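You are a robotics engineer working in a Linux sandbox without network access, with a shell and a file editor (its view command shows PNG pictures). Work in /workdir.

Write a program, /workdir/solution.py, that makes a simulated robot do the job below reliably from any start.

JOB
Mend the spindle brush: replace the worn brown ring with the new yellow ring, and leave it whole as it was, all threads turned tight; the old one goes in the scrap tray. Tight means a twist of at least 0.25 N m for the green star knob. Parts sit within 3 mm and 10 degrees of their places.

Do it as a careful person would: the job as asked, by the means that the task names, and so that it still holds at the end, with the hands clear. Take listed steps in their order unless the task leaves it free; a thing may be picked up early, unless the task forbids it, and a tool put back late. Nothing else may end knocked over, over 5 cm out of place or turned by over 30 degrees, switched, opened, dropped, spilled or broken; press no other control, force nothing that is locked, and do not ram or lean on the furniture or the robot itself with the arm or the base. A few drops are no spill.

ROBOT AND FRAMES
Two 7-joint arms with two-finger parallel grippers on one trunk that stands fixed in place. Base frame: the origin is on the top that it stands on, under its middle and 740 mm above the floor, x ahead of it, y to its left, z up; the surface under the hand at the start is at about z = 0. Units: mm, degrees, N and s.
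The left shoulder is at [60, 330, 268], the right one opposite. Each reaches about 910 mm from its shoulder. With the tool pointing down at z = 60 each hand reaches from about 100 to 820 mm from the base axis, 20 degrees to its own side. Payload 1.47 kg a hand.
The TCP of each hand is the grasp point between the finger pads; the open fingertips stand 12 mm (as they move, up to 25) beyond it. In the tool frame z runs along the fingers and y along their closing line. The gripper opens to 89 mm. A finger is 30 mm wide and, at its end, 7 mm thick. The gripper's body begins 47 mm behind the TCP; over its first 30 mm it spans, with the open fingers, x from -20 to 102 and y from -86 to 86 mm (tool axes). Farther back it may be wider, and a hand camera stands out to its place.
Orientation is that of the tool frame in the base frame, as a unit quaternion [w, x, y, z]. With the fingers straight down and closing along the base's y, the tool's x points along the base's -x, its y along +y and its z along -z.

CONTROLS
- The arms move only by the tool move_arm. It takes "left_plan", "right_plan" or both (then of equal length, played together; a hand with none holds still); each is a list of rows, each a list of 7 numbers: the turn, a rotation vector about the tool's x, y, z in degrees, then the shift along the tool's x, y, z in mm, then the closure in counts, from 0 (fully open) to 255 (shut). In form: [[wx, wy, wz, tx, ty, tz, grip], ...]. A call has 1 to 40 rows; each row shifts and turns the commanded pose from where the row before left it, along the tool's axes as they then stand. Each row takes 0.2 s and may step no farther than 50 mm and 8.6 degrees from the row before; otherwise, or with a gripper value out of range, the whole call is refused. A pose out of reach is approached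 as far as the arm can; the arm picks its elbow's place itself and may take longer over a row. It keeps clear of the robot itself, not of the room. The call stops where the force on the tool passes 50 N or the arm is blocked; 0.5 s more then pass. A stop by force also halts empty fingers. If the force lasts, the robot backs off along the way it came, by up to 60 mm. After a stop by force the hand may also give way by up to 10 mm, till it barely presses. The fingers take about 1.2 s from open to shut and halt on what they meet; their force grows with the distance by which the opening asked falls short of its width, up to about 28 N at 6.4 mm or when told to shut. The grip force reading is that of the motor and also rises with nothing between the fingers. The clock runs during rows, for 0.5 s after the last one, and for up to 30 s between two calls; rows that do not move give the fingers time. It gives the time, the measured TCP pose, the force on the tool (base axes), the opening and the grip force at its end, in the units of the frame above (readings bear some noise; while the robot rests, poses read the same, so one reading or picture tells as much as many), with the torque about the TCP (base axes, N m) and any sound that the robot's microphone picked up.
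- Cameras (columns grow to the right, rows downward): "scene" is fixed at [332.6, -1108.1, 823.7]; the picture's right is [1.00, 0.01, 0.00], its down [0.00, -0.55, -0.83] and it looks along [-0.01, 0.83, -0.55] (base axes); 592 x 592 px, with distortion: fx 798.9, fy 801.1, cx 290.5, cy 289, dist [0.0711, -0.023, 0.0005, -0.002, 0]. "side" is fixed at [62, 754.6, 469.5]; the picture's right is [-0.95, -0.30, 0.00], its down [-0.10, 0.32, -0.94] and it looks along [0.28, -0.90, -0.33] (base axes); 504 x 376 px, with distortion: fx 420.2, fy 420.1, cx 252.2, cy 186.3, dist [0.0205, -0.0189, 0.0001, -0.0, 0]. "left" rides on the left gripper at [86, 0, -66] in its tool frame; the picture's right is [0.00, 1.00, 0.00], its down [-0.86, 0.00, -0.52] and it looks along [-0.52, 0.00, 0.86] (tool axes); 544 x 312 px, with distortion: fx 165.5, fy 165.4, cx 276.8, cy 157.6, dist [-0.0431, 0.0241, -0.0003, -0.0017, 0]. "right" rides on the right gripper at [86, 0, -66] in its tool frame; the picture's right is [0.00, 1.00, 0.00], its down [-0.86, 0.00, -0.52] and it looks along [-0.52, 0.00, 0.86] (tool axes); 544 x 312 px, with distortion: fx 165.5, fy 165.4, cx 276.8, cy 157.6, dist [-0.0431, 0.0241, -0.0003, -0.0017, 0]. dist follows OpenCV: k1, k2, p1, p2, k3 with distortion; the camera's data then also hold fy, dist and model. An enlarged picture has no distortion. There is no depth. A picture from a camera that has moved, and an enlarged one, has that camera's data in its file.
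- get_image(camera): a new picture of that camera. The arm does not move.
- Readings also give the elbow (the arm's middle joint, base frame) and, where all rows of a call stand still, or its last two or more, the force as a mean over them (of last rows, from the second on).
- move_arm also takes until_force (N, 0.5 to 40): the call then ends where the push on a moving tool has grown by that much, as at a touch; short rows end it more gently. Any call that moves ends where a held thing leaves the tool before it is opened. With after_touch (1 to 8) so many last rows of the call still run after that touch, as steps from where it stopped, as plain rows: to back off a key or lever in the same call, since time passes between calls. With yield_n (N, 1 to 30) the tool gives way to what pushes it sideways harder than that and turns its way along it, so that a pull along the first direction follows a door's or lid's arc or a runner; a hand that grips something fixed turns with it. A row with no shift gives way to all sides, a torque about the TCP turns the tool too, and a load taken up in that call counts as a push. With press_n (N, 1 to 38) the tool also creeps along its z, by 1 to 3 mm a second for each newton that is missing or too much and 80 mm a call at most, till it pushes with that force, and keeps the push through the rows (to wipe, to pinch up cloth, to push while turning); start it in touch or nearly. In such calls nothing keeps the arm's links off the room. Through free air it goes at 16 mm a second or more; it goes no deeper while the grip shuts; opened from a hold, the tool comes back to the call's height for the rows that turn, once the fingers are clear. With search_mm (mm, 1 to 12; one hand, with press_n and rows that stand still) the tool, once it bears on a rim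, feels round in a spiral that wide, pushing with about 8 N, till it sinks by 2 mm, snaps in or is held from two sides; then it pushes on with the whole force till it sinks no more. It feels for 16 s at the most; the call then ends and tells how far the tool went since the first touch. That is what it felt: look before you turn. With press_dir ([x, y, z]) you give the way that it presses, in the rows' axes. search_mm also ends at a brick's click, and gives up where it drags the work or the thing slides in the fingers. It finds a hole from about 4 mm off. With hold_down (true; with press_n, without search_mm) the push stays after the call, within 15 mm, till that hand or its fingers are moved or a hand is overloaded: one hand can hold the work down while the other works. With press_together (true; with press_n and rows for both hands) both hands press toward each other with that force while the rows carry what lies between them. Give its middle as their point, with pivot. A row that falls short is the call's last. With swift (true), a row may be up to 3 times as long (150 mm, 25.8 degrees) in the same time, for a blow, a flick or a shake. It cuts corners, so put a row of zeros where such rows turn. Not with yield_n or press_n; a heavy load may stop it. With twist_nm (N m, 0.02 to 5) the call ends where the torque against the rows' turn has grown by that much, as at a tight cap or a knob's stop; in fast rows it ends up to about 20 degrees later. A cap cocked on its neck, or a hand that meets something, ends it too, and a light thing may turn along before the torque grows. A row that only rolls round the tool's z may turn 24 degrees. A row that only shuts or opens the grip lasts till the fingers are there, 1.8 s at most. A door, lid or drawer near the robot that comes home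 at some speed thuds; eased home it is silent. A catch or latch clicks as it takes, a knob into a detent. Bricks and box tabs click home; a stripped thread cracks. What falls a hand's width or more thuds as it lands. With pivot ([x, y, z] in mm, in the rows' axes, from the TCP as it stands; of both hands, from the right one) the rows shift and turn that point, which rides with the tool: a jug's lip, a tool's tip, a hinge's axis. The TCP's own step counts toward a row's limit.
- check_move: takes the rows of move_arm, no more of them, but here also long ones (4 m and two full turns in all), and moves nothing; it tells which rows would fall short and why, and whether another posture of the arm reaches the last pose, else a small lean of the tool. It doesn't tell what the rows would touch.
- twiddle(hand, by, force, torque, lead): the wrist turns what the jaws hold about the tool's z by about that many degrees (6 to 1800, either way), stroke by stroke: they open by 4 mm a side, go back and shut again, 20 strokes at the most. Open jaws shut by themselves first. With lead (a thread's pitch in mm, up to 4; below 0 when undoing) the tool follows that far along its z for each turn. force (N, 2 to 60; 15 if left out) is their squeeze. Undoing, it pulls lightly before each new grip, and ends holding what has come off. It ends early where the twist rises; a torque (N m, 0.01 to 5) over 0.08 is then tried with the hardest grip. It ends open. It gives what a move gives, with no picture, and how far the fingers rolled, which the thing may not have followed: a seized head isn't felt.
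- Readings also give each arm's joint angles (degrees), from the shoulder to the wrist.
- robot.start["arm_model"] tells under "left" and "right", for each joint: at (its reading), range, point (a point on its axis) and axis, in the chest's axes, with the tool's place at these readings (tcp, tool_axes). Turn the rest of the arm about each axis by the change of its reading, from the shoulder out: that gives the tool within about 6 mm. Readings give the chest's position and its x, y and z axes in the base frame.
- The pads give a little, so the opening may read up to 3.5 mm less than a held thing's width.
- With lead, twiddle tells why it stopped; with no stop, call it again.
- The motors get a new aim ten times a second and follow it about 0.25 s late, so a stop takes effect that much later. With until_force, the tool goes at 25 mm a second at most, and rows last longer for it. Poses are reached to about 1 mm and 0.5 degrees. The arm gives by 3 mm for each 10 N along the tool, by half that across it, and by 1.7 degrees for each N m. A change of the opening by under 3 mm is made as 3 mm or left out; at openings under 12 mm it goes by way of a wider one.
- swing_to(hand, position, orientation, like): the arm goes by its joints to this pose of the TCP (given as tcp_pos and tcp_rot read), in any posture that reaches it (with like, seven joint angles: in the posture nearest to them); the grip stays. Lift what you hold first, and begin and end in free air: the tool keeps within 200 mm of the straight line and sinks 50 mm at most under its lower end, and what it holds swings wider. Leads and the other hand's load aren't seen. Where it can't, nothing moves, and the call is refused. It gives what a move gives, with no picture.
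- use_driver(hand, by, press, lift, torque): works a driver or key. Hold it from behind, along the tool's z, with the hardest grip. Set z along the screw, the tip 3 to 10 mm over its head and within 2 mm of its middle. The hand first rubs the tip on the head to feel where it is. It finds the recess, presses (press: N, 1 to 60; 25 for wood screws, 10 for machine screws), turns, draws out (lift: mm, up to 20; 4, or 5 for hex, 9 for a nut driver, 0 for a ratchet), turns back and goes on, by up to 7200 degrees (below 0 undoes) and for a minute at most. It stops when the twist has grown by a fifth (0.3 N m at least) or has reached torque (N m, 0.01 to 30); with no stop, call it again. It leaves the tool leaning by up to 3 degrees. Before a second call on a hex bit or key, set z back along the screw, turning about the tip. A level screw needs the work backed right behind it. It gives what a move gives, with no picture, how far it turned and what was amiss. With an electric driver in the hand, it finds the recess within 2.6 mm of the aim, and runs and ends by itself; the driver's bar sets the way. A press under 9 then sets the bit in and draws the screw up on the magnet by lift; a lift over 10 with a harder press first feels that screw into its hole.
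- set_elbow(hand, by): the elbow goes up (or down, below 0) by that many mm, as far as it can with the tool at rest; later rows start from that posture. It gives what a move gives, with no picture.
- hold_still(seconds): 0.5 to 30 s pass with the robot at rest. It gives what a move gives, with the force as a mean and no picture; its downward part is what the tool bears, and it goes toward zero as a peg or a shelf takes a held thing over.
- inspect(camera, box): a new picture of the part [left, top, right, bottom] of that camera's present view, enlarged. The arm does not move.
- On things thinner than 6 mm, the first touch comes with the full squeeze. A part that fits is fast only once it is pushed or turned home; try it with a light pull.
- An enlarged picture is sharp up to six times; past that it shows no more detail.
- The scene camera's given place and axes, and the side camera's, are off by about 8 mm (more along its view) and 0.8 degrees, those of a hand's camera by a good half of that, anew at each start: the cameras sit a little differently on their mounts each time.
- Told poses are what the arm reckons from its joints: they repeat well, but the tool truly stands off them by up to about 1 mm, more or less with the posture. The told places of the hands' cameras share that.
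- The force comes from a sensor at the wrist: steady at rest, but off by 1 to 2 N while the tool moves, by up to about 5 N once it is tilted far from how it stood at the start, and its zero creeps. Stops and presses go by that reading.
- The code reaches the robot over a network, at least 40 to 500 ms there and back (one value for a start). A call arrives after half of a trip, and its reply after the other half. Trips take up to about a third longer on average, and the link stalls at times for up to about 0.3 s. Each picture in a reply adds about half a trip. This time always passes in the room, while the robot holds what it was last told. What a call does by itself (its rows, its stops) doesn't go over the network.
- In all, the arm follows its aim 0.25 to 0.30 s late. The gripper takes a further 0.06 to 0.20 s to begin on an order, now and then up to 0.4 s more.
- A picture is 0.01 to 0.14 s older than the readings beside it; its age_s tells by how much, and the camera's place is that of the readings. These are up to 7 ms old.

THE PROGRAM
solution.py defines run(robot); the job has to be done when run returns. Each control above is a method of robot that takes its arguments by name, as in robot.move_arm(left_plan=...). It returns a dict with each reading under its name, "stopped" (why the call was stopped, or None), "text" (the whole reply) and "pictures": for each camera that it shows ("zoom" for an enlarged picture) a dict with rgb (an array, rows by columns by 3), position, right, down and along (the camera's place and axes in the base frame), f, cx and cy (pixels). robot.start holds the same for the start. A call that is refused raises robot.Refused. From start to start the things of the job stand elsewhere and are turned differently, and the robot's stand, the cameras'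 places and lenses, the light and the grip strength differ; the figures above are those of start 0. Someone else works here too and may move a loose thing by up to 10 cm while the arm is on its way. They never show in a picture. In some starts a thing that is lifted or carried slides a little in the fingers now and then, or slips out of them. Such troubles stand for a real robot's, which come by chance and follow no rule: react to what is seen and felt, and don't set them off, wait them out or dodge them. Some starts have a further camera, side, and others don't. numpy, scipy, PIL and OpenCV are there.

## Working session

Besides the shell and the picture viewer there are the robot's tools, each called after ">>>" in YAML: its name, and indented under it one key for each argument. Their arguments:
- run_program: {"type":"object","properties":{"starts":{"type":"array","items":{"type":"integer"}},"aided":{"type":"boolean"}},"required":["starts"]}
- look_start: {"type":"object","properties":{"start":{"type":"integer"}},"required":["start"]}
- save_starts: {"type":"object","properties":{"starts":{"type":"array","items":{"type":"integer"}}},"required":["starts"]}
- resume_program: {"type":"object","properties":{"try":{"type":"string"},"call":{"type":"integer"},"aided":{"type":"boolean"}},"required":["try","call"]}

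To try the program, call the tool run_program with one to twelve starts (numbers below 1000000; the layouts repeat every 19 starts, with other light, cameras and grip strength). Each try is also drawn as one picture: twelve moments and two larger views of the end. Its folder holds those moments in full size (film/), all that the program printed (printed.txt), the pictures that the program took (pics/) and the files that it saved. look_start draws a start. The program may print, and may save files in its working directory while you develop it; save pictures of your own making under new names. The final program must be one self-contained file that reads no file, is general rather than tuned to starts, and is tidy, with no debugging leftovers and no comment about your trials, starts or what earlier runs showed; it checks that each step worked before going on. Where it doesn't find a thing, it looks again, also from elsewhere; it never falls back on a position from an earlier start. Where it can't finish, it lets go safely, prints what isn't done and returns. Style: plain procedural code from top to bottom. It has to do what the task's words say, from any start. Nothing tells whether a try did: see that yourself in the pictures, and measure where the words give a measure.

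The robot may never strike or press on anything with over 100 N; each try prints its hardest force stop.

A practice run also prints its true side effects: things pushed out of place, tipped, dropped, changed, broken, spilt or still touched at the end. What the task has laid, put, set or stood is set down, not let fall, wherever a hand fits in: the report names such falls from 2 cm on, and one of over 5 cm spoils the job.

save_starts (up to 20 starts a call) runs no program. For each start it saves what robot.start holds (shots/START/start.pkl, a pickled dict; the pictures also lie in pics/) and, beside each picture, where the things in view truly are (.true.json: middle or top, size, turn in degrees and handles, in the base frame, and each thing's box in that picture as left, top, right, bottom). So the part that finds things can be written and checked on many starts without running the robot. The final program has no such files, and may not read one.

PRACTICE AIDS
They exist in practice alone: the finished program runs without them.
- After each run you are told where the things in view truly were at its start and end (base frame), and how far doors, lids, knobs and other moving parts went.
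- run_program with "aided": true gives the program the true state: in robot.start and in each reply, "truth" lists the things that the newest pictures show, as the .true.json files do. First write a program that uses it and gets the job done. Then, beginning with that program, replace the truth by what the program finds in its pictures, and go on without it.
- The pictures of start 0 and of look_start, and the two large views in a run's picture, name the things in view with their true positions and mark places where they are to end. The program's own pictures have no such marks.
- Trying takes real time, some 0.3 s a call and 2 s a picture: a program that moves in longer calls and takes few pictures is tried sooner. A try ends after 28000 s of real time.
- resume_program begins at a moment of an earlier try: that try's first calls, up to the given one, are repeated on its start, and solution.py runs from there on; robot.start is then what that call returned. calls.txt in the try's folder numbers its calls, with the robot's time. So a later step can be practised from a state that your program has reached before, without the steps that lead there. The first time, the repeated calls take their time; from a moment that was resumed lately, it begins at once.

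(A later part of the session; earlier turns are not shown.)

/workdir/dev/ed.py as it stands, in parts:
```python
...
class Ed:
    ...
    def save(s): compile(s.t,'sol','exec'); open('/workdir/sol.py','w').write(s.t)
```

```bash
cd /workdir && sed -n 1020,1502p sol.py
```

```text
    part.place, part.mounted = None, False
    rise(hand)
    return holds(hand, part)


def note_shaft(ring):
    """From a ring between the open fingers, refine the shaft's place and the turn of its square."""
    found = measure(close_up(job.hand, ring.place + [0, 0, ring.height], 70), ring, ring.place, 5)
    # The shaft hides part of a ring that sits low, so later views count only if they agree.
    if found and (not job.shaft_views or abs(wrap(found[1] - job.shaft_yaw, 90)) < 5):
        job.shaft_views.setdefault(ring.name, found)
        places, yaws = zip(*job.shaft_views.values())
        job.axis = at_height(np.mean(places, axis=0), 0)
        job.shaft_yaw = yaws[0] + np.mean(wrap(np.array(yaws) - yaws[0], 90))
    ring.yaw = job.shaft_yaw


def approach(part, grip):
    """Bring the open hand down to just above the part; False if the arm does not get there."""
    hand, heading, tilt = grip
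    if not reach(hand, grip_pose(part, at_height(part.place, CARRY), heading, tilt)):
        return False
    job.closure[hand] = closure_for(part.width + 20)
    z, step = (185, 8) if part.mounted else (LOOK - 2 * min(tilt, 0), 35)
    return move(hand, *grip_pose(part, at_height(part.place, z), heading, tilt), step=step)


def take(part, wanted):
    """Lift the part from wherever it is, with the grip that wanted(part) names if there is room."""
    misses = []
    for _ in range(20):
        if not part.mounted:
            grip = choose_grip(part, part.place, [wanted(part)] + all_grips())
        elif part.kind == "knob":
            grip = (job.hand, job.first_heading, 0)
        else:
            grip = (job.hand, job.heading, LEAN)
        if not grip:
            raise RuntimeError(f"there is no room to grip the {part.name}")
        hand, heading, tilt = grip
        planned = part.place
        if not approach(part, grip):
            job.blocked_grips.append((planned, grip))
            continue
        if not part.mounted:
            found = measure(close_up(hand, planned + [0, 0, part.height], 110), part, planned, 35)
            if not found:
                misses.append(planned)
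                look_for(part, hand, misses)
                continue
            part.place, part.yaw = found
            grip = choose_grip(part, part.place, [wanted(part), (hand, np.array([heading]), tilt)])
            if (not grip or grip[::2] != (hand, tilt) or abs(wrap(grip[1] - heading)) > 10
                    or apart(part.place, planned) > 15):
                continue
            heading = grip[1]
            move(hand, *grip_pose(part, at_height(part.place, 30), heading, tilt))
        if close_on(part, hand, heading, tilt):
            return
        look_for(part, hand)
    raise RuntimeError(f"the {part.name} cannot be picked up")


def carry_pose(underside, heading):
    """The tool's pose that puts the held part's underside at that point."""
    facing = attitude(heading, job.held.tilt)
    return underside - facing @ job.held.offset, facing


def carry(place, heading):
    """Carry the held part to a point; tells whether it got there, still in the fingers."""
    hand, part = job.held.hand, job.held.part
    if not reach(hand, carry_pose(at_height(place, CARRY), heading)):
        return False
    if holds(hand, part) and place[2] != CARRY:
        return move(hand, *carry_pose(place, heading), step=25) and holds(hand, part)
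    return holds(hand, part)


def release(place, heading, margin=20):
    held = job.held
    set_opening(held.hand, held.part.width + margin)
    held.part.place = place
    held.part.yaw = (held.yaw or 0) + heading - held.heading
    job.held = None
    rise(held.hand)


def set_down(place, heading, margin=20, slack=2):
    """Lower the held part till it rests at the place and let go; False if it does not get there."""
    hand, part = job.held.hand, job.held.part
    if not carry(at_height(place, 36), heading):
        return False
    left = lower(hand, *carry_pose(place + [0, 0, 8], heading), 4)
    if left < 2 and holds(hand, part):
        left = lower(hand, *carry_pose(place - [0, 0, 8], heading), 4, step=2) - 16
    if left > slack or not holds(hand, part):
        return False
    release(place, heading, margin)
    return True


def lay_aside(taker):
    """Lay the held part on the table within the taker's reach, or find it if it slips away."""
    hand, part = job.held.hand, job.held.part
    # A part that touches down early at a second place, too, has tilted in the fingers.
    for slack in (2, 16, 16, 16):
        place, heading = free_place(part, hand, [job.held.tilt], taker)
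        if set_down(place, heading, slack=slack):
            return
        if not holds(hand, part):
            look_for(part, hand)
            return
        job.blocked_grips.append((place, (hand, heading, job.held.tilt)))
    raise RuntimeError(f"the {part.name} cannot be laid down")


# ---------------------------------------------------------------- the steps of the job

def knob_is_free():
    """Pull lightly at the gripped knob; it is free if it comes up."""
    before = pose(job.hand)[0][2]
    move(job.hand, job.aim[job.hand][0] + [0, 0, 20], step=2, until_force=6)
    return pose(job.hand)[0][2] - before > 3


def knob_pose(heading, raised=0):
    """The tool's pose for the knob on the spindle, raised that far from its seat."""
    return grip_pose(job.knob, at_height(job.knob_axis, job.knob.seat + raised), heading, 0)


def regrip_knob(heading, raised):
    """Open, roll the hand back to one end of its stroke and shut; True if the knob is there."""
    hand, middle = job.hand, job.first_heading + job.stroke / 2
    set_opening(hand, 58)
    roll(hand, wrap(heading_of(hand) - middle) + middle - heading)
    move(hand, *knob_pose(heading, raised))
    set_opening(hand, 0)
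    return holds(hand, job.knob)


def sight_knob():
    """Where the knob appears to be, seen at a slant from the pose that grips it on its seat."""
    hand, knob, heading = job.hand, job.knob, job.first_heading + job.stroke
    set_opening(hand, 70)
    above = reach(hand, knob_pose(heading, CARRY - knob.seat))
    if not above or lower(hand, *knob_pose(heading), 8) > 4:
        raise RuntimeError("the fingers do not get down to the knob")
    seat = at_height(job.knob_axis, knob.seat)
    seen = measure(close_up(hand, seat + [0, 0, knob.height], 80), knob, seat, 10)
    if not seen:
        raise RuntimeError("the knob is not to be seen between the fingers")
    return seen[0]


def undo_knob(turns):
    """Undo the knob, which holds for that many turns at least; True if the hand lifts it off."""
    hand, knob = job.hand, job.knob
    job.held = None
    for turned in range(0, 14 * 360, job.stroke):
        raised = np.clip(THREAD - 1 - PITCH * (turns - turned / 360), 0, THREAD)
        if not regrip_knob(job.first_heading, raised):
            return False
        roll(hand, -job.stroke, lead=PITCH)
        if turned + job.stroke > turns * 360 and knob_is_free():
            break
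    else:
        raise RuntimeError("the knob does not come off")
    job.held = SimpleNamespace(part=knob, hand=hand, heading=heading_of(hand), tilt=0, yaw=0,
                               offset=np.array([0, 0, fingertip(knob.width) + 3]))
    knob.place, knob.mounted = None, False
    rise(hand)
    return holds(hand, knob)


def unscrew_knob(turns):
    """Undo the knob and lay it on the table."""
    if undo_knob(turns):
        lay_aside(job.hand)
    else:
        look_for(job.knob, job.hand)


def take_off(part):
    """Take the part off the spindle and lay it on the table."""
    for _ in range(5):
        if not part.mounted:
            return
        take(part, grips_for_mounting)
        lay_aside(job.hand)
    raise RuntimeError(f"the {part.name} stays on the spindle")


def look_at_tray(hand, heading):
    """Bring the tray's place up to date, looking past what the hand holds."""
    tray = job.tray
    before = tray.place
    for back in (100, 50, 0):
        view = carry_pose(at_height(before, CARRY) - back * direction(heading), heading)
        if (back == 0 or ease(hand, [view], 55)[0] > 5) and reach(hand, view):
            break
    places, scores = likeness(wide_picture(hand), tray, before, 160)
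    if scores.max() > 0.6:
        tray.place = places[scores > scores.max() - 0.03].mean(0)
    elif not search(tray, hand):
        raise RuntimeError("the scrap tray is lost")


def lies_in_tray(ring, hand):
    """Look down from where the hand is whether the ring lies within the tray."""
    picture = wide_picture(hand)
    return all(likeness(picture, thing, ring.place, span)[1].max() > 0.4
               for thing, span in ((job.tray, 45), (ring, 25)))


def scrap(ring):
    """Put the worn ring into the tray, by way of the table if only the other arm reaches it."""
    for _ in range(8):
        floor = at_height(job.tray.place, TRAY_FLOOR)
        grip = choose_grip(ring, floor, all_grips())
        if not grip:
            raise RuntimeError("neither arm reaches into the scrap tray")
        if not job.held:
            take(ring, lambda part: (grip[0], HEADINGS, grip[2]))
        hand = job.held.hand
        direct = choose_grip(ring, floor, [(hand, HEADINGS, job.held.tilt)])
        if not direct:
            lay_aside(grip[0])
            continue
        look_at_tray(hand, direct[1])
        if apart(job.tray.place, floor) < 25:
            if set_down(at_height(job.tray.place, TRAY_FLOOR), direct[1], margin=14):
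                if lies_in_tray(ring, hand):
                    return
            elif holds(hand, ring):
                lay_aside(hand)
        if has_slipped():
            look_for(ring, hand)
            if apart(ring.place, job.tray.place) < 45:
                return
    raise RuntimeError("the brown ring does not get into the scrap tray")


def check_seat_in_hand(heading):
    """Measure how the held part sits in the fingers; False if it has slid too far to be used."""
    held = job.held
    position, facing = pose(held.hand)
    expected = position + facing @ held.offset
    picture = close_up(held.hand, expected + [0, 0, held.part.height], 70)
    place, yaw, score = fit_edges(picture, held.part.kind, expected, 6)
    if score < 0.25 or apart(place, expected) > 3.5:
        return False
    held.offset = facing.T @ (place - position)
    if held.part.kind in RINGS:
        held.yaw, held.heading = yaw, heading
    return True


def slide_on():
    """Thread the held part onto the spindle, down to its seat; tells whether it got there."""
    held = job.held
    hand, part, is_ring = held.hand, held.part, held.part.kind in RINGS
    if not carry(at_height(job.axis, CARRY) - 50 * direction(job.heading), job.heading):
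        return False
    if not check_seat_in_hand(job.heading):
        return False
    turn = wrap(job.shaft_yaw - held.yaw, 90) if is_ring else 0
    if abs(turn) > 12:
        return False
    # A ring that catches on the shoulder of the square shaft is lifted and turned a little.
    for extra in (0, 6, -6, 12, -12):
        heading = job.heading + turn + extra
        if not all(move(hand, *carry_pose(at_height(job.axis, z), heading)) for z in (200, 180)):
            return False
        left = lower(hand, *carry_pose(at_height(job.axis, part.seat + 5), heading), 8)
        if left < 3 and holds(hand, part):
            lower(hand, *carry_pose(at_height(job.axis, part.seat - 6), heading), 5, step=2)
        if left < 3 and holds(hand, part):
            release(at_height(job.axis, part.seat), heading)
            part.mounted = True
            job.shaft_yaw += extra
            return True
        if not (is_ring and holds(hand, part) and abs(part.seat + 5 + left - SHOULDER) < 6):
            return False
    # A hub looks much the same every 30 degrees, so the shaft's turn may have been misread.
    job.shaft_yaw += 30
    return False


def fetch_for_mounting(part):
    """Get the part into the working hand with a grip that suits the spindle."""
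    for _ in range(5):
        take(part, grips_for_mounting)
        hand, headings, tilt = grips_for_mounting(part)
        if (job.held.hand, job.held.tilt) == (hand, tilt):
            if abs(wrap(headings - job.held.heading)).min() < 10:
                return
        lay_aside(job.hand)
    raise RuntimeError(f"the {part.name} cannot be gripped as the spindle needs it")


def give_up_grip(part):
    """After a failed try: lay the part down for a fresh grip, or find it if it has slipped."""
    rise(job.hand)
    if holds(job.hand, part):
        lay_aside(job.hand)
    else:
        look_for(part, job.hand)


def put_on(part):
    for _ in range(8):
        fetch_for_mounting(part)
        if slide_on():
            return
        give_up_grip(part)
    raise RuntimeError(f"the {part.name} does not go onto the spindle")


def turn_over(knob):
    """Turn the held knob over on the table, by taking it and laying it down at right angles."""
    hand, steep, back = job.hand, 62, -28
    rise(hand)
    place, heading = free_place(knob, hand, [0, steep, back], hand)
    laid = set_down(place, heading)
    for _ in range(2):
        laid = laid and approach(knob, (hand, heading, steep))
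        laid = laid and close_on(knob, hand, heading, steep)
        if laid:
            job.held.offset += attitude(heading, steep).T @ [0, 0, knob.height / 2]
            job.held.offset -= attitude(heading, back).T @ [0, 0, knob.width / 2]
            job.held.tilt = back
            laid = set_down(place, heading, margin=30)
    if not laid:
        job.blocked_grips.append((place, (hand, heading, steep)))
        if job.held and holds(hand, knob):
            lay_aside(hand)
        look_for(knob, hand)


def set_knob_on_stud():
    """Lower the held knob onto the stud; returns how far above its seat it comes to rest."""
    hand, knob, heading = job.hand, job.knob, job.first_heading + job.stroke
    if not carry(at_height(job.knob_sight, CARRY), heading) or not check_seat_in_hand(heading):
        return np.inf
    if not move(hand, *carry_pose(at_height(job.knob_sight, STUD_TOP + 8), heading)):
        return np.inf
    left = lower(hand, *carry_pose(at_height(job.knob_sight, knob.seat), heading), 4, step=1.5)
    return left if holds(hand, knob) else np.inf


def start_knob():
    """Turn the knob on the stud in a little; tells whether it turned easily."""
    hand, heading = job.hand, job.first_heading + job.stroke
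    for turned in range(0, 540, job.stroke):
        if turned and not regrip_knob(heading, THREAD):
            return False
        move(hand, at_height(job.aim[hand][0], pose(hand)[0][2] - 1))
        if not roll(hand, job.stroke, step=15, lead=PITCH, twist_nm=0.2):
            return False
    return True


def tighten_knob():
    """Run the knob down stroke by stroke and turn it tight; tells whether it sits on its seat."""
    hand, heading = job.hand, job.first_heading + job.stroke
    job.held = None
    for turned in range(540, 12 * 360, job.stroke):
        if not regrip_knob(heading, max(0, THREAD - PITCH * turned / 360)):
            return False
        slack = job.reading[hand + "_moment"][2]
        if roll(hand, job.stroke, step=8, lead=PITCH, twist_nm=0.2):
            continue
        for _ in range(20):
            roll(hand, 1.5)
            if job.reading[hand + "_moment"][2] - slack > TIGHT:
                if command("hold_still", seconds=0.5)[hand + "_moment"][2] - slack > TIGHT:
                    return apart(sight_knob(), job.knob_sight) < 2
    raise RuntimeError("the knob does not get tight")


def screw_on_knob():
    for _ in range(8):
        fetch_for_mounting(job.knob)
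        height = set_knob_on_stud()
        if height < THREAD / 2:
            # Only upside down does it slide past the thread.
            turn_over(job.knob)
        elif height > THREAD + 3:
            give_up_grip(job.knob)
        elif not start_knob():
            unscrew_knob(0)
        elif knob_is_free():
            give_up_grip(job.knob)
        elif tighten_knob():
            job.knob.mounted = True
            return
        else:
            unscrew_knob(0)
    raise RuntimeError("the knob's thread does not take")


def new_thing(name, kind, seat=None):
    return SimpleNamespace(name=name, kind=kind, seat=seat, width=SIZES[kind][0],
                           height=SIZES[kind][1], place=None, yaw=None, mounted=False,
                           colour="pale" if kind in ("white", "flange") else kind)


def prepare():
    """Find the things, choose the working hand and measure where the spindle stands."""
    pictures = survey()
    choose_rest()
    find_loose_things(pictures)
    choose_stance(SIDE)
    calibrate(OTHER[job.hand])
    calibrate(job.hand)
    # With the cameras' mounts known, the same pictures give better places.
    find_loose_things(pictures)
    choose_stance([job.hand])
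    for part in job.stack:
        part.place, part.mounted = at_height(job.axis, part.seat), True
    job.knob_axis = job.axis
    job.knob_sight = sight_knob()


def begin(robot):
    """Set up what is known before the first look."""
    vars(job).update(robot=robot, reading=robot.start, axis=None, shaft_yaw=0, shaft_views={},
                     held=None, rest_poses={}, rest_angles={}, table_colour={},
                     blocked_grips=[], bumps={hand: [] for hand in SIDE}, mount={},
                     room=np.zeros(GRID.shape[:2]) - 100, walls=np.zeros((0, 3)),
                     closure=dict.fromkeys(SIDE, 0), resting=dict.fromkeys(SIDE, False),
                     mount_error={hand: np.zeros(6) for hand in SIDE})
    job.aim = {hand: pose(hand) for hand in SIDE}
    for hand, (position, facing) in job.aim.items():
        data = robot.start["pictures"][hand]
        job.mount[hand] = (facing.T @ (data["position"] - position), facing.T @ camera_axes(data))
    job.stack = [new_thing(*entry) for entry in STACK]
    job.knob, job.brown = job.stack[0], job.stack[-1]
    job.yellow = new_thing("yellow ring", "yellow", job.brown.seat)
    job.tray = new_thing("scrap tray", "tray")
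    job.things = [*job.stack, job.yellow, job.tray]


def let_go():
    """Lay down whatever is still held, as far as that can be done, and draw both hands clear."""
    with suppress(RuntimeError, job.robot.Refused):
        if job.held:
            rise(job.held.hand)
            lay_aside(job.held.hand)
    for hand in SIDE:
        with suppress(RuntimeError, job.robot.Refused):
            if job.held and job.held.hand == hand and holds(hand, job.held.part):
                lower(hand, at_height(pose(hand)[0], 10), None, 4)
            set_opening(hand, 80)
            rise(hand)


def run(robot):
    begin(robot)
    undone = ["the brown ring is not in the scrap tray", "the yellow ring is not on the spindle",
              "the brush is not whole", "the knob is not tight"]
    try:
        prepare()
        unscrew_knob(5)
        for part in job.stack[:-1]:
            take_off(part)
        scrap(job.brown)
        undone.pop(0)
        put_on(job.yellow)
        undone.pop(0)
        for part in reversed(job.stack[1:-1]):
            put_on(part)
        screw_on_knob()
        undone.clear()
        rest(job.hand)
    except (RuntimeError, robot.Refused) as trouble:
        print(f"Stopped: {trouble}.")
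        let_go()
    if undone:
        print("Not done: " + "; ".join(undone) + ".")
    else:
        print("The brush is mended and the worn ring is in the scrap tray.")
```

View /workdir/runs/049_start129/film.png

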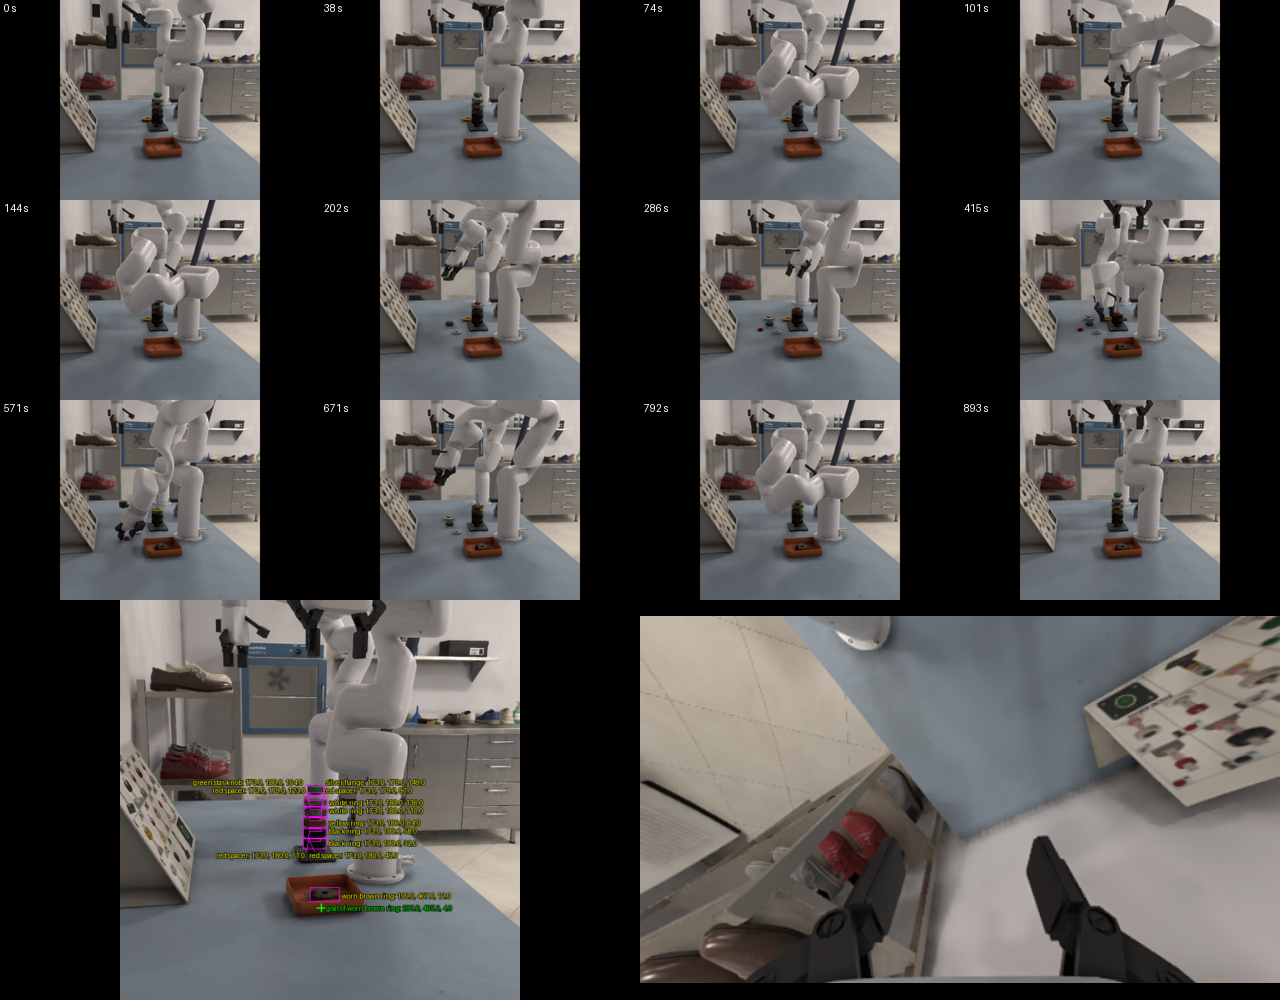

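```bash
cd /workdir && for d in runs/049_start*; do echo "$d: $(ls $d/pics | grep -c png) pics; wide: $(ls $d/pics | grep png | grep -vc zoom)"; done; ls runs/049_start129; head -5 runs/049_start129/calls.txt; tail -25 runs/049_start129/calls.txt
```

```text
runs/049_start128: 43 pics; wide: 8
runs/049_start129: 57 pics; wide: 9
runs/049_start130: 45 pics; wide: 8
runs/049_start131: 43 pics; wide: 8
runs/049_start132: 43 pics; wide: 8
runs/049_start133: 40 pics; wide: 8
runs/049_start134: 46 pics; wide: 8
runs/049_start135: 49 pics; wide: 8
runs/049_start136: 50 pics; wide: 8
runs/049_start137: 45 pics; wide: 8
runs/049_start138: 43 pics; wide: 8
runs/049_start139: 44 pics; wide: 8
calls.txt
film
film.png
pics
printed.txt
solution.py
1 2.0 s move_arm
2 4.5 s move_arm
3 6.1 s swing_to
4 9.9 s swing_to
5 13.6 s swing_to
415 830.5 s move_arm
416 831.4 s move_arm
417 833.4 s move_arm
418 842.1 s move_arm
419 843.4 s move_arm
420 846.9 s move_arm
421 847.8 s move_arm
422 849.3 s move_arm
423 858.0 s move_arm
424 859.3 s move_arm
425 862.8 s move_arm
426 863.6 s move_arm
427 865.6 s move_arm
428 870.3 s move_arm
429 871.2 s move_arm
430 872.1 s move_arm
431 873.2 s hold_still
432 874.7 s move_arm
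433 876.4 s move_arm
434 879.7 s swing_to
435 882.9 s move_arm
436 883.1 s inspect
437 885.1 s move_arm
438 889.0 s swing_to
439 892.7 s swing_to
```

>>> run_program:
  starts: [140,141,142,143,144,145,146,147,148,149,150,151]

```text
start 140: the program ran to its end; ended at 706 s after 363 calls; force stops 0; side effects: none; picture: runs/050_start140/film.png
truly, at the start (base frame, mm): black ring middle [214.0, 182.0, 32.0], turned -135.0 degrees; black ring middle [214.0, 182.0, 58.0], turned -135.0 degrees; yellow ring middle [5.0, 213.0, 8.0], turned 122.0 degrees; white ring middle [214.0, 182.0, 110.0], turned -135.0 degrees; red spacer middle [214.0, 182.0, 123.0], turned -135.0 degrees; white ring middle [214.0, 182.0, 136.0], turned -135.0 degrees; silver flange middle [214.0, 182.0, 149.0], turned -135.0 degrees; green star knob middle [214.0, 182.0, 164.0], turned -135.0 degrees; worn brown ring middle [214.0, 182.0, 84.0], turned -135.0 degrees; brush scrap top [435.0, 364.0, 4.0], turned -132.0 degrees; leaflet middle [437.0, 10.0, 133.0], turned -133.0 degrees; scrap tray middle [435.0, 364.0, 15.0], turned -132.0 degrees
truly, at the end (base frame, mm): black ring middle [214.0, 182.0, 32.0], turned -135.0 degrees; black ring middle [214.0, 182.0, 58.0], turned -135.0 degrees; yellow ring middle [215.0, 182.0, 84.0], turned -135.0 degrees; white ring middle [215.0, 182.0, 110.0], turned -135.0 degrees; red spacer middle [215.0, 182.0, 123.0], turned -135.0 degrees; white ring middle [215.0, 182.0, 136.0], turned -135.0 degrees; silver flange middle [215.0, 181.0, 149.0], turned -135.0 degrees; green star knob middle [214.0, 182.0, 164.0], turned 95.0 degrees; worn brown ring middle [435.0, 367.0, 12.0], turned -120.0 degrees;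 brush scrap top [435.0, 364.0, 4.0], turned -132.0 degrees
The brush is mended and the worn ring is in the scrap tray.

start 141: the program ran to its end; ended at 729 s after 374 calls; force stops 0; side effects: none; picture: runs/050_start141/film.png
truly, at the start (base frame, mm): black ring middle [223.0, -120.0, 32.0], turned -90.0 degrees; black ring middle [223.0, -120.0, 58.0], turned -90.0 degrees; yellow ring middle [224.0, -245.0, 8.0], turned 175.0 degrees; white ring middle [223.0, -120.0, 110.0], turned -90.0 degrees; white ring middle [223.0, -120.0, 136.0], turned -90.0 degrees; silver flange middle [223.0, -120.0, 149.0], turned -90.0 degrees; green star knob middle [223.0, -120.0, 164.0], turned -90.0 degrees; worn brown ring middle [223.0, -120.0, 84.0], turned -90.0 degrees; brush scrap top [250.0, 165.0, 4.0], turned -87.0 degrees; leaflet middle [543.0, -142.0, 133.0], turned -90.0 degrees
truly, at the end (base frame, mm): black ring middle [223.0, -120.0, 32.0], turned -90.0 degrees; black ring middle [223.0, -120.0, 58.0], turned -90.0 degrees; red spacer middle [223.0, -120.0, 71.0], turned -90.0 degrees; yellow ring middle [223.0, -120.0, 84.0], turned 180.0 degrees; red spacer middle [223.0, -120.0, 97.0], turned -105.0 degrees; white ring middle [223.0, -120.0, 110.0], turned -90.0 degrees; red spacer middle [223.0, -121.0, 123.0], turned -120.0 degrees; white ring middle [223.0, -120.0, 136.0], turned -90.0 degrees; silver flange middle [223.0, -120.0, 149.0], turned -90.0 degrees; green star knob middle [223.0, -120.0, 164.0], turned 47.0 degrees; worn brown ring middle [252.0, 162.0, 12.0], turned -30.0 degrees; brush scrap top [251.0, 165.0, 4.0], turned -87.0 degrees
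The brush is mended and the worn ring is in the scrap tray.

start 142: the program ran to its end; ended at 882 s after 514 calls; force stops 0; side effects: none; picture: runs/050_start142/film.png
truly, at the start (base frame, mm): black ring middle [173.0, 230.0, 32.0], turned -90.0 degrees; red spacer middle [173.0, 230.0, 45.0], turned -90.0 degrees; black ring middle [173.0, 230.0, 58.0], turned -90.0 degrees; red spacer middle [173.0, 230.0, 71.0], turned -90.0 degrees; yellow ring middle [68.0, 80.0, 8.0], turned 96.0 degrees; red spacer middle [173.0, 230.0, 97.0], turned -90.0 degrees; white ring middle [173.0, 230.0, 110.0], turned -90.0 degrees; red spacer middle [173.0, 230.0, 123.0], turned -90.0 degrees; white ring middle [173.0, 230.0, 136.0], turned -90.0 degrees; silver flange middle [173.0, 230.0, 149.0], turned -90.0 degrees; green star knob middle [173.0, 230.0, 164.0], turned -90.0 degrees; worn brown ring middle [173.0, 230.0, 84.0], turned -90.0 degrees; brush scrap top [200.0, 515.0, 4.0], turned -87.0 degrees; leaflet middle [535.0, 117.0, 133.0], turned -89.0 degrees
truly, at the end (base frame, mm): black ring middle [173.0, 230.0, 32.0], turned -90.0 degrees; red spacer middle [173.0, 230.0, 45.0], turned -90.0 degrees; black ring middle [173.0, 230.0, 58.0], turned -90.0 degrees; red spacer middle [173.0, 230.0, 71.0], turned -90.0 degrees; yellow ring middle [173.0, 230.0, 84.0], turned 90.0 degrees; red spacer middle [173.0, 230.0, 97.0], turned -105.0 degrees; white ring middle [173.0, 230.0, 110.0], turned -90.0 degrees; red spacer middle [174.0, 230.0, 123.0], turned -120.0 degrees; white ring middle [173.0, 230.0, 136.0], turned -91.0 degrees; silver flange middle [173.0, 230.0, 149.0], turned 108.0 degrees; green star knob middle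 [173.0, 230.0, 164.0], turned 49.0 degrees; worn brown ring middle [205.0, 513.0, 12.0], turned 45.0 degrees; brush scrap top [200.0, 515.0, 4.0], turned -87.0 degrees
The brush is mended and the worn ring is in the scrap tray.

start 143: the program ran to its end; ended at 738 s after 329 calls; force stops 0; side effects: none; picture: runs/050_start143/film.png
truly, at the start (base frame, mm): black ring middle [223.0, 30.0, 32.0], turned -90.0 degrees; black ring middle [223.0, 30.0, 58.0], turned -90.0 degrees; yellow ring middle [152.0, -139.0, 8.0], turned 95.0 degrees; white ring middle [223.0, 30.0, 110.0], turned -90.0 degrees; white ring middle [223.0, 30.0, 136.0], turned -90.0 degrees; silver flange middle [223.0, 30.0, 149.0], turned -90.0 degrees; green star knob middle [223.0, 30.0, 164.0], turned -90.0 degrees; worn brown ring middle [223.0, 30.0, 84.0], turned -90.0 degrees; brush scrap top [250.0, 315.0, 4.0], turned -87.0 degrees; scrap tray middle [250.0, 315.0, 15.0], turned -87.0 degrees; leaflet middle [585.0, 125.0, 133.0], turned -86.0 degrees
truly, at the end (base frame, mm): black ring middle [223.0, 30.0, 32.0], turned -90.0 degrees; black ring middle [223.0, 30.0, 58.0], turned -90.0 degrees; red spacer middle [223.0, 30.0, 71.0], turned -90.0 degrees; yellow ring middle [223.0, 30.0, 84.0], turned 90.0 degrees; red spacer middle [223.0, 30.0, 97.0], turned -91.0 degrees; white ring middle [223.0, 30.0, 110.0], turned -90.0 degrees; red spacer middle [223.0, 29.0, 123.0], turned -105.0 degrees; white ring middle [223.0, 30.0, 136.0], turned -90.0 degrees; silver flange middle [223.0, 30.0, 149.0], turned -75.0 degrees; green star knob middle [223.0, 30.0, 164.0], turned 0.0 degrees; worn brown ring middle [252.0, 313.0, 12.0], turned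 -30.0 degrees; brush scrap top [250.0, 315.0, 4.0], turned -87.0 degrees
The brush is mended and the worn ring is in the scrap tray.

start 144: the program ran to its end; ended at 757 s after 351 calls; force stops 0; side effects: none; picture: runs/050_start144/film.png
truly, at the start (base frame, mm): black ring middle [223.0, 80.0, 32.0], turned -90.0 degrees; black ring middle [223.0, 80.0, 58.0], turned -90.0 degrees; yellow ring middle [122.0, -191.0, 8.0], turned -108.0 degrees; white ring middle [223.0, 80.0, 110.0], turned -90.0 degrees; white ring middle [223.0, 80.0, 136.0], turned -90.0 degrees; silver flange middle [223.0, 80.0, 149.0], turned -90.0 degrees; green star knob middle [223.0, 80.0, 164.0], turned -90.0 degrees; worn brown ring middle [223.0, 80.0, 84.0], turned -90.0 degrees; brush scrap top [250.0, 365.0, 4.0], turned -87.0 degrees; leaflet middle [498.0, -34.0, 133.0], turned -87.0 degrees; scrap tray middle [250.0, 365.0, 15.0], turned -87.0 degrees
truly, at the end (base frame, mm): black ring middle [223.0, 80.0, 32.0], turned -90.0 degrees; black ring middle [223.0, 80.0, 58.0], turned -90.0 degrees; yellow ring middle [223.0, 80.0, 84.0], turned 90.0 degrees; white ring middle [223.0, 80.0, 110.0], turned -90.0 degrees; white ring middle [223.0, 80.0, 136.0], turned -90.0 degrees; silver flange middle [223.0, 80.0, 149.0], turned -75.0 degrees; green star knob middle [223.0, 80.0, 164.0], turned 140.0 degrees; worn brown ring middle [246.0, 368.0, 12.0], turned -117.0 degrees; brush scrap top [250.0, 365.0, 4.0], turned -87.0 degrees
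The brush is mended and the worn ring is in the scrap tray.

start 145: the program ran to its end; ended at 910 s after 448 calls; force stops 0; side effects: none; picture: runs/050_start145/film.png
truly, at the start (base frame, mm): black ring middle [223.0, 80.0, 32.0], turned -90.0 degrees; black ring middle [223.0, 80.0, 58.0], turned -90.0 degrees; yellow ring middle [378.0, 14.0, 8.0], turned 179.0 degrees; red spacer middle [223.0, 80.0, 97.0], turned -90.0 degrees; white ring middle [223.0, 80.0, 110.0], turned -90.0 degrees; red spacer middle [223.0, 80.0, 123.0], turned -90.0 degrees; white ring middle [223.0, 80.0, 136.0], turned -90.0 degrees; silver flange middle [223.0, 80.0, 149.0], turned -90.0 degrees; green star knob middle [223.0, 80.0, 164.0], turned -90.0 degrees; worn brown ring middle [223.0, 80.0, 84.0], turned -90.0 degrees; brush scrap top [250.0, 365.0, 4.0], turned -87.0 degrees; scrap tray middle [250.0, 365.0, 15.0], turned -87.0 degrees; leaflet middle [575.0, 97.0, 133.0], turned -104.0 degrees
truly, at the end (base frame, mm): black ring middle [223.0, 80.0, 32.0], turned -90.0 degrees; black ring middle [223.0, 80.0, 58.0], turned -90.0 degrees; yellow ring middle [223.0, 80.0, 84.0], turned -180.0 degrees; red spacer middle [224.0, 80.0, 97.0], turned -90.0 degrees; white ring middle [223.0, 80.0, 110.0], turned -90.0 degrees; red spacer middle [223.0, 79.0, 123.0], turned -90.0 degrees; white ring middle [223.0, 80.0, 136.0], turned 0.0 degrees; silver flange middle [223.0, 79.0, 149.0], turned -90.0 degrees; green star knob middle [223.0, 80.0, 164.0], turned -73.0 degrees; worn brown ring middle [250.0, 367.0, 12.0], turned -45.0 degrees; brush scrap top [250.0, 365.0, 4.0], turned -87.0 degrees
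The brush is mended and the worn ring is in the scrap tray.

start 146: the program ran to its end; ended at 796 s after 451 calls; force stops 0; side effects: none; picture: runs/050_start146/film.png
truly, at the start (base frame, mm): black ring middle [285.0, 252.0, 32.0], turned -135.0 degrees; black ring middle [285.0, 252.0, 58.0], turned -135.0 degrees; yellow ring middle [79.0, 93.0, 8.0], turned 31.0 degrees; white ring middle [285.0, 252.0, 110.0], turned -135.0 degrees; white ring middle [285.0, 252.0, 136.0], turned -135.0 degrees; silver flange middle [285.0, 252.0, 149.0], turned -135.0 degrees; green star knob middle [285.0, 252.0, 164.0], turned -135.0 degrees; worn brown ring middle [285.0, 252.0, 84.0], turned -135.0 degrees; brush scrap top [506.0, 435.0, 4.0], turned -132.0 degrees; leaflet middle [395.0, 37.0, 133.0], turned -138.0 degrees; scrap tray middle [506.0, 435.0, 15.0], turned -132.0 degrees
truly, at the end (base frame, mm): black ring middle [285.0, 252.0, 32.0], turned -135.0 degrees; black ring middle [285.0, 252.0, 58.0], turned -135.0 degrees; red spacer middle [285.0, 253.0, 71.0], turned -135.0 degrees; yellow ring middle [285.0, 253.0, 84.0], turned 45.0 degrees; red spacer middle [285.0, 252.0, 97.0], turned -135.0 degrees; white ring middle [285.0, 252.0, 110.0], turned -135.0 degrees; red spacer middle [286.0, 252.0, 123.0], turned -135.0 degrees; white ring middle [285.0, 252.0, 136.0], turned -135.0 degrees; silver flange middle [285.0, 252.0, 149.0], turned 90.0 degrees; green star knob middle [285.0, 252.0, 164.0], turned -14.0 degrees; worn brown ring middle [508.0, 432.0, 12.0], turned -90.0 degrees; brush scrap top [506.0, 435.0, 4.0], turned -132.0 degrees
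The brush is mended and the worn ring is in the scrap tray.

start 147: the program ran to its end; ended at 749 s after 355 calls; force stops 0; side effects: none; picture: runs/050_start147/film.png
truly, at the start (base frame, mm): black ring middle [223.0, 180.0, 32.0], turned -90.0 degrees; red spacer middle [223.0, 180.0, 45.0], turned -90.0 degrees; black ring middle [223.0, 180.0, 58.0], turned -90.0 degrees; red spacer middle [223.0, 180.0, 71.0], turned -90.0 degrees; yellow ring middle [71.0, 178.0, 8.0], turned -21.0 degrees; red spacer middle [223.0, 180.0, 97.0], turned -90.0 degrees; white ring middle [223.0, 180.0, 110.0], turned -90.0 degrees; red spacer middle [223.0, 180.0, 123.0], turned -90.0 degrees; white ring middle [223.0, 180.0, 136.0], turned -90.0 degrees; silver flange middle [223.0, 180.0, 149.0], turned -90.0 degrees; green star knob middle [223.0, 180.0, 164.0], turned -90.0 degrees; worn brown ring middle [223.0, 180.0, 84.0], turned -90.0 degrees; brush scrap top [250.0, 465.0, 4.0], turned -87.0 degrees; scrap tray middle [250.0, 465.0, 15.0], turned -87.0 degrees; leaflet middle [523.0, 103.0, 133.0], turned -73.0 degrees
truly, at the end (base frame, mm): black ring middle [223.0, 180.0, 32.0], turned -90.0 degrees; red spacer middle [223.0, 180.0, 45.0], turned -90.0 degrees; black ring middle [223.0, 180.0, 58.0], turned -90.0 degrees; red spacer middle [223.0, 180.0, 71.0], turned -90.0 degrees; yellow ring middle [223.0, 180.0, 84.0], turned 0.0 degrees; red spacer middle [224.0, 180.0, 97.0], turned -90.0 degrees; white ring middle [223.0, 180.0, 110.0], turned -93.0 degrees; red spacer middle [223.0, 180.0, 123.0], turned -105.0 degrees; white ring middle [223.0, 180.0, 136.0], turned -90.0 degrees; silver flange middle [223.0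, 179.0, 149.0], turned -90.0 degrees; green star knob middle [223.0, 180.0, 164.0], turned 47.0 degrees; worn brown ring middle [255.0, 465.0, 12.0], turned 30.0 degrees; brush scrap top [250.0, 465.0, 4.0], turned -87.0 degrees
The brush is mended and the worn ring is in the scrap tray.

start 148: the program ran to its end; ended at 787 s after 360 calls; force stops 0; side effects: none; picture: runs/050_start148/film.png
truly, at the start (base frame, mm): black ring middle [173.0, 180.0, 32.0], turned -90.0 degrees; red spacer middle [173.0, 180.0, 45.0], turned -90.0 degrees; black ring middle [173.0, 180.0, 58.0], turned -90.0 degrees; red spacer middle [173.0, 180.0, 71.0], turned -90.0 degrees; yellow ring middle [207.0, 65.0, 8.0], turned -177.0 degrees; red spacer middle [173.0, 180.0, 97.0], turned -90.0 degrees; white ring middle [173.0, 180.0, 110.0], turned -90.0 degrees; red spacer middle [173.0, 180.0, 123.0], turned -90.0 degrees; white ring middle [173.0, 180.0, 136.0], turned -90.0 degrees; silver flange middle [173.0, 180.0, 149.0], turned -90.0 degrees; green star knob middle [173.0, 180.0, 164.0], turned -90.0 degrees; worn brown ring middle [173.0, 180.0, 84.0], turned -90.0 degrees; brush scrap top [200.0, 465.0, 4.0], turned -87.0 degrees; leaflet middle [557.0, 237.0, 133.0], turned -89.0 degrees; scrap tray middle [200.0, 465.0, 15.0], turned -87.0 degrees
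truly, at the end (base frame, mm): black ring middle [173.0, 180.0, 32.0], turned -90.0 degrees; red spacer middle [173.0, 180.0, 45.0], turned -90.0 degrees; black ring middle [173.0, 180.0, 58.0], turned -90.0 degrees; red spacer middle [173.0, 180.0, 71.0], turned -90.0 degrees; yellow ring middle [173.0, 180.0, 84.0], turned 180.0 degrees; red spacer middle [173.0, 180.0, 97.0], turned -90.0 degrees; white ring middle [173.0, 180.0, 110.0], turned 0.0 degrees; red spacer middle [173.0, 180.0, 123.0], turned -75.0 degrees; white ring middle [173.0, 180.0, 136.0], turned -90.0 degrees; silver flange middle [173.0, 180.0, 149.0], turned -90.0 degrees; green star knob middle [173.0, 180.0, 164.0], turned 132.0 degrees; worn brown ring middle [199.0, 468.0, 12.0], turned -30.0 degrees; brush scrap top [200.0, 465.0, 4.0], turned -87.0 degrees
The brush is mended and the worn ring is in the scrap tray.

start 149: the program ran to its end; ended at 718 s after 339 calls; force stops 0; side effects: none; picture: runs/050_start149/film.png
truly, at the start (base frame, mm): black ring middle [223.0, 80.0, 32.0], turned -90.0 degrees; black ring middle [223.0, 80.0, 58.0], turned -90.0 degrees; yellow ring middle [232.0, -274.0, 8.0], turned 52.0 degrees; white ring middle [223.0, 80.0, 110.0], turned -90.0 degrees; white ring middle [223.0, 80.0, 136.0], turned -90.0 degrees; silver flange middle [223.0, 80.0, 149.0], turned -90.0 degrees; green star knob middle [223.0, 80.0, 164.0], turned -90.0 degrees; worn brown ring middle [223.0, 80.0, 84.0], turned -90.0 degrees; brush scrap top [250.0, 365.0, 4.0], turned -87.0 degrees; leaflet middle [544.0, 184.0, 133.0], turned -98.0 degrees; scrap tray middle [250.0, 365.0, 15.0], turned -87.0 degrees
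truly, at the end (base frame, mm): black ring middle [223.0, 80.0, 32.0], turned -90.0 degrees; black ring middle [223.0, 80.0, 58.0], turned -90.0 degrees; yellow ring middle [223.0, 80.0, 84.0], turned 86.0 degrees; red spacer middle [223.0, 79.0, 97.0], turned -90.0 degrees; white ring middle [223.0, 80.0, 110.0], turned -90.0 degrees; white ring middle [223.0, 80.0, 136.0], turned -90.0 degrees; silver flange middle [223.0, 80.0, 149.0], turned -90.0 degrees; green star knob middle [223.0, 80.0, 164.0], turned 137.0 degrees; worn brown ring middle [249.0, 369.0, 12.0], turned -45.0 degrees; brush scrap top [250.0, 365.0, 4.0], turned -87.0 degrees
The brush is mended and the worn ring is in the scrap tray.

start 150: the program ran to its end; ended at 767 s after 360 calls; force stops 0; side effects: none; picture: runs/050_start150/film.png
truly, at the start (base frame, mm): black ring middle [223.0, 30.0, 32.0], turned -90.0 degrees; black ring middle [223.0, 30.0, 58.0], turned -90.0 degrees; yellow ring middle [305.0, -133.0, 8.0], turned -106.0 degrees; white ring middle [223.0, 30.0, 110.0], turned -90.0 degrees; white ring middle [223.0, 30.0, 136.0], turned -90.0 degrees; silver flange middle [223.0, 30.0, 149.0], turned -90.0 degrees; green star knob middle [223.0, 30.0, 164.0], turned -90.0 degrees; worn brown ring middle [223.0, 30.0, 84.0], turned -90.0 degrees; brush scrap top [250.0, 315.0, 4.0], turned -87.0 degrees; leaflet middle [489.0, 36.0, 133.0], turned -86.0 degrees; scrap tray middle [250.0, 315.0, 15.0], turned -87.0 degrees
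truly, at the end (base frame, mm): black ring middle [223.0, 30.0, 32.0], turned -90.0 degrees; black ring middle [223.0, 30.0, 58.0], turned -90.0 degrees; red spacer middle [223.0, 30.0, 71.0], turned -90.0 degrees; yellow ring middle [223.0, 30.0, 84.0], turned 90.0 degrees; red spacer middle [223.0, 30.0, 97.0], turned -105.0 degrees; white ring middle [223.0, 30.0, 110.0], turned -91.0 degrees; red spacer middle [223.0, 29.0, 123.0], turned -99.0 degrees; white ring middle [223.0, 30.0, 136.0], turned -90.0 degrees; silver flange middle [224.0, 30.0, 149.0], turned -90.0 degrees; green star knob middle [223.0, 30.0, 164.0], turned 45.0 degrees; worn brown ring middle [252.0, 312.0, 12.0], turned -30.0 degrees; brush scrap top [250.0, 315.0, 4.0], turned -87.0 degrees
The brush is mended and the worn ring is in the scrap tray.

start 151: the program ran to its end; ended at 847 s after 359 calls; force stops 0; side effects: none; picture: runs/050_start151/film.png
truly, at the start (base frame, mm): black ring middle [223.0, 130.0, 32.0], turned -90.0 degrees; red spacer middle [223.0, 130.0, 45.0], turned -90.0 degrees; black ring middle [223.0, 130.0, 58.0], turned -90.0 degrees; red spacer middle [223.0, 130.0, 71.0], turned -90.0 degrees; yellow ring middle [250.0, -26.0, 8.0], turned 57.0 degrees; red spacer middle [223.0, 130.0, 97.0], turned -90.0 degrees; white ring middle [223.0, 130.0, 110.0], turned -90.0 degrees; red spacer middle [223.0, 130.0, 123.0], turned -90.0 degrees; white ring middle [223.0, 130.0, 136.0], turned -90.0 degrees; silver flange middle [223.0, 130.0, 149.0], turned -90.0 degrees; green star knob middle [223.0, 130.0, 164.0], turned -90.0 degrees; worn brown ring middle [223.0, 130.0, 84.0], turned -90.0 degrees; brush scrap top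 [250.0, 415.0, 4.0], turned -87.0 degrees; leaflet middle [508.0, 230.0, 133.0], turned -104.0 degrees; scrap tray middle [250.0, 415.0, 15.0], turned -87.0 degrees
truly, at the end (base frame, mm): black ring middle [223.0, 130.0, 32.0], turned -90.0 degrees; red spacer middle [223.0, 130.0, 45.0], turned -90.0 degrees; black ring middle [223.0, 130.0, 58.0], turned -90.0 degrees; red spacer middle [223.0, 130.0, 71.0], turned -90.0 degrees; yellow ring middle [223.0, 130.0, 84.0], turned 90.0 degrees; red spacer middle [223.0, 130.0, 97.0], turned -45.0 degrees; white ring middle [223.0, 130.0, 110.0], turned -90.0 degrees; red spacer middle [223.0, 130.0, 123.0], turned -105.0 degrees; white ring middle [223.0, 130.0, 136.0], turned -91.0 degrees; silver flange middle [223.0, 130.0, 149.0], turned -90.0 degrees; green star knob middle [223.0, 130.0, 164.0], turned 136.0 degrees; worn brown ring middle [251.0, 417.0, 12.0], turned -45.0 degrees; brush scrap top [250.0, 415.0, 4.0], turned -87.0 degrees
The brush is mended and the worn ring is in the scrap tray.
```

```bash
cd /workdir && cat > /tmp/sheet.py <<'EOF'
import sys, glob, os
from PIL import Image, ImageDraw
d=sys.argv[1]; out=sys.argv[2]
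fs=sorted(glob.glob(d+'/pics/*.png'))
fs=[f for f in fs if not os.path.basename(f).startswith('000')]
W=170; cols=9
rows=(len(fs)+cols-1)//cols
S=Image.new('RGB',(cols*W,rows*W))
for i,f in enumerate(fs):
    im=Image.open(f).convert('RGB'); im.thumbnail((W,W))
    S.paste(im,((i%cols)*W,(i//cols)*W))
    ImageDraw.Draw(S).text(((i%cols)*W+2,(i//cols)*W+2),os.path.basename(f)[:-4],fill=(255,255,0))
S.save(out)
EOF
python /tmp/sheet.py runs/049_start129 /tmp/s129.png
```

```text
(no output)
```

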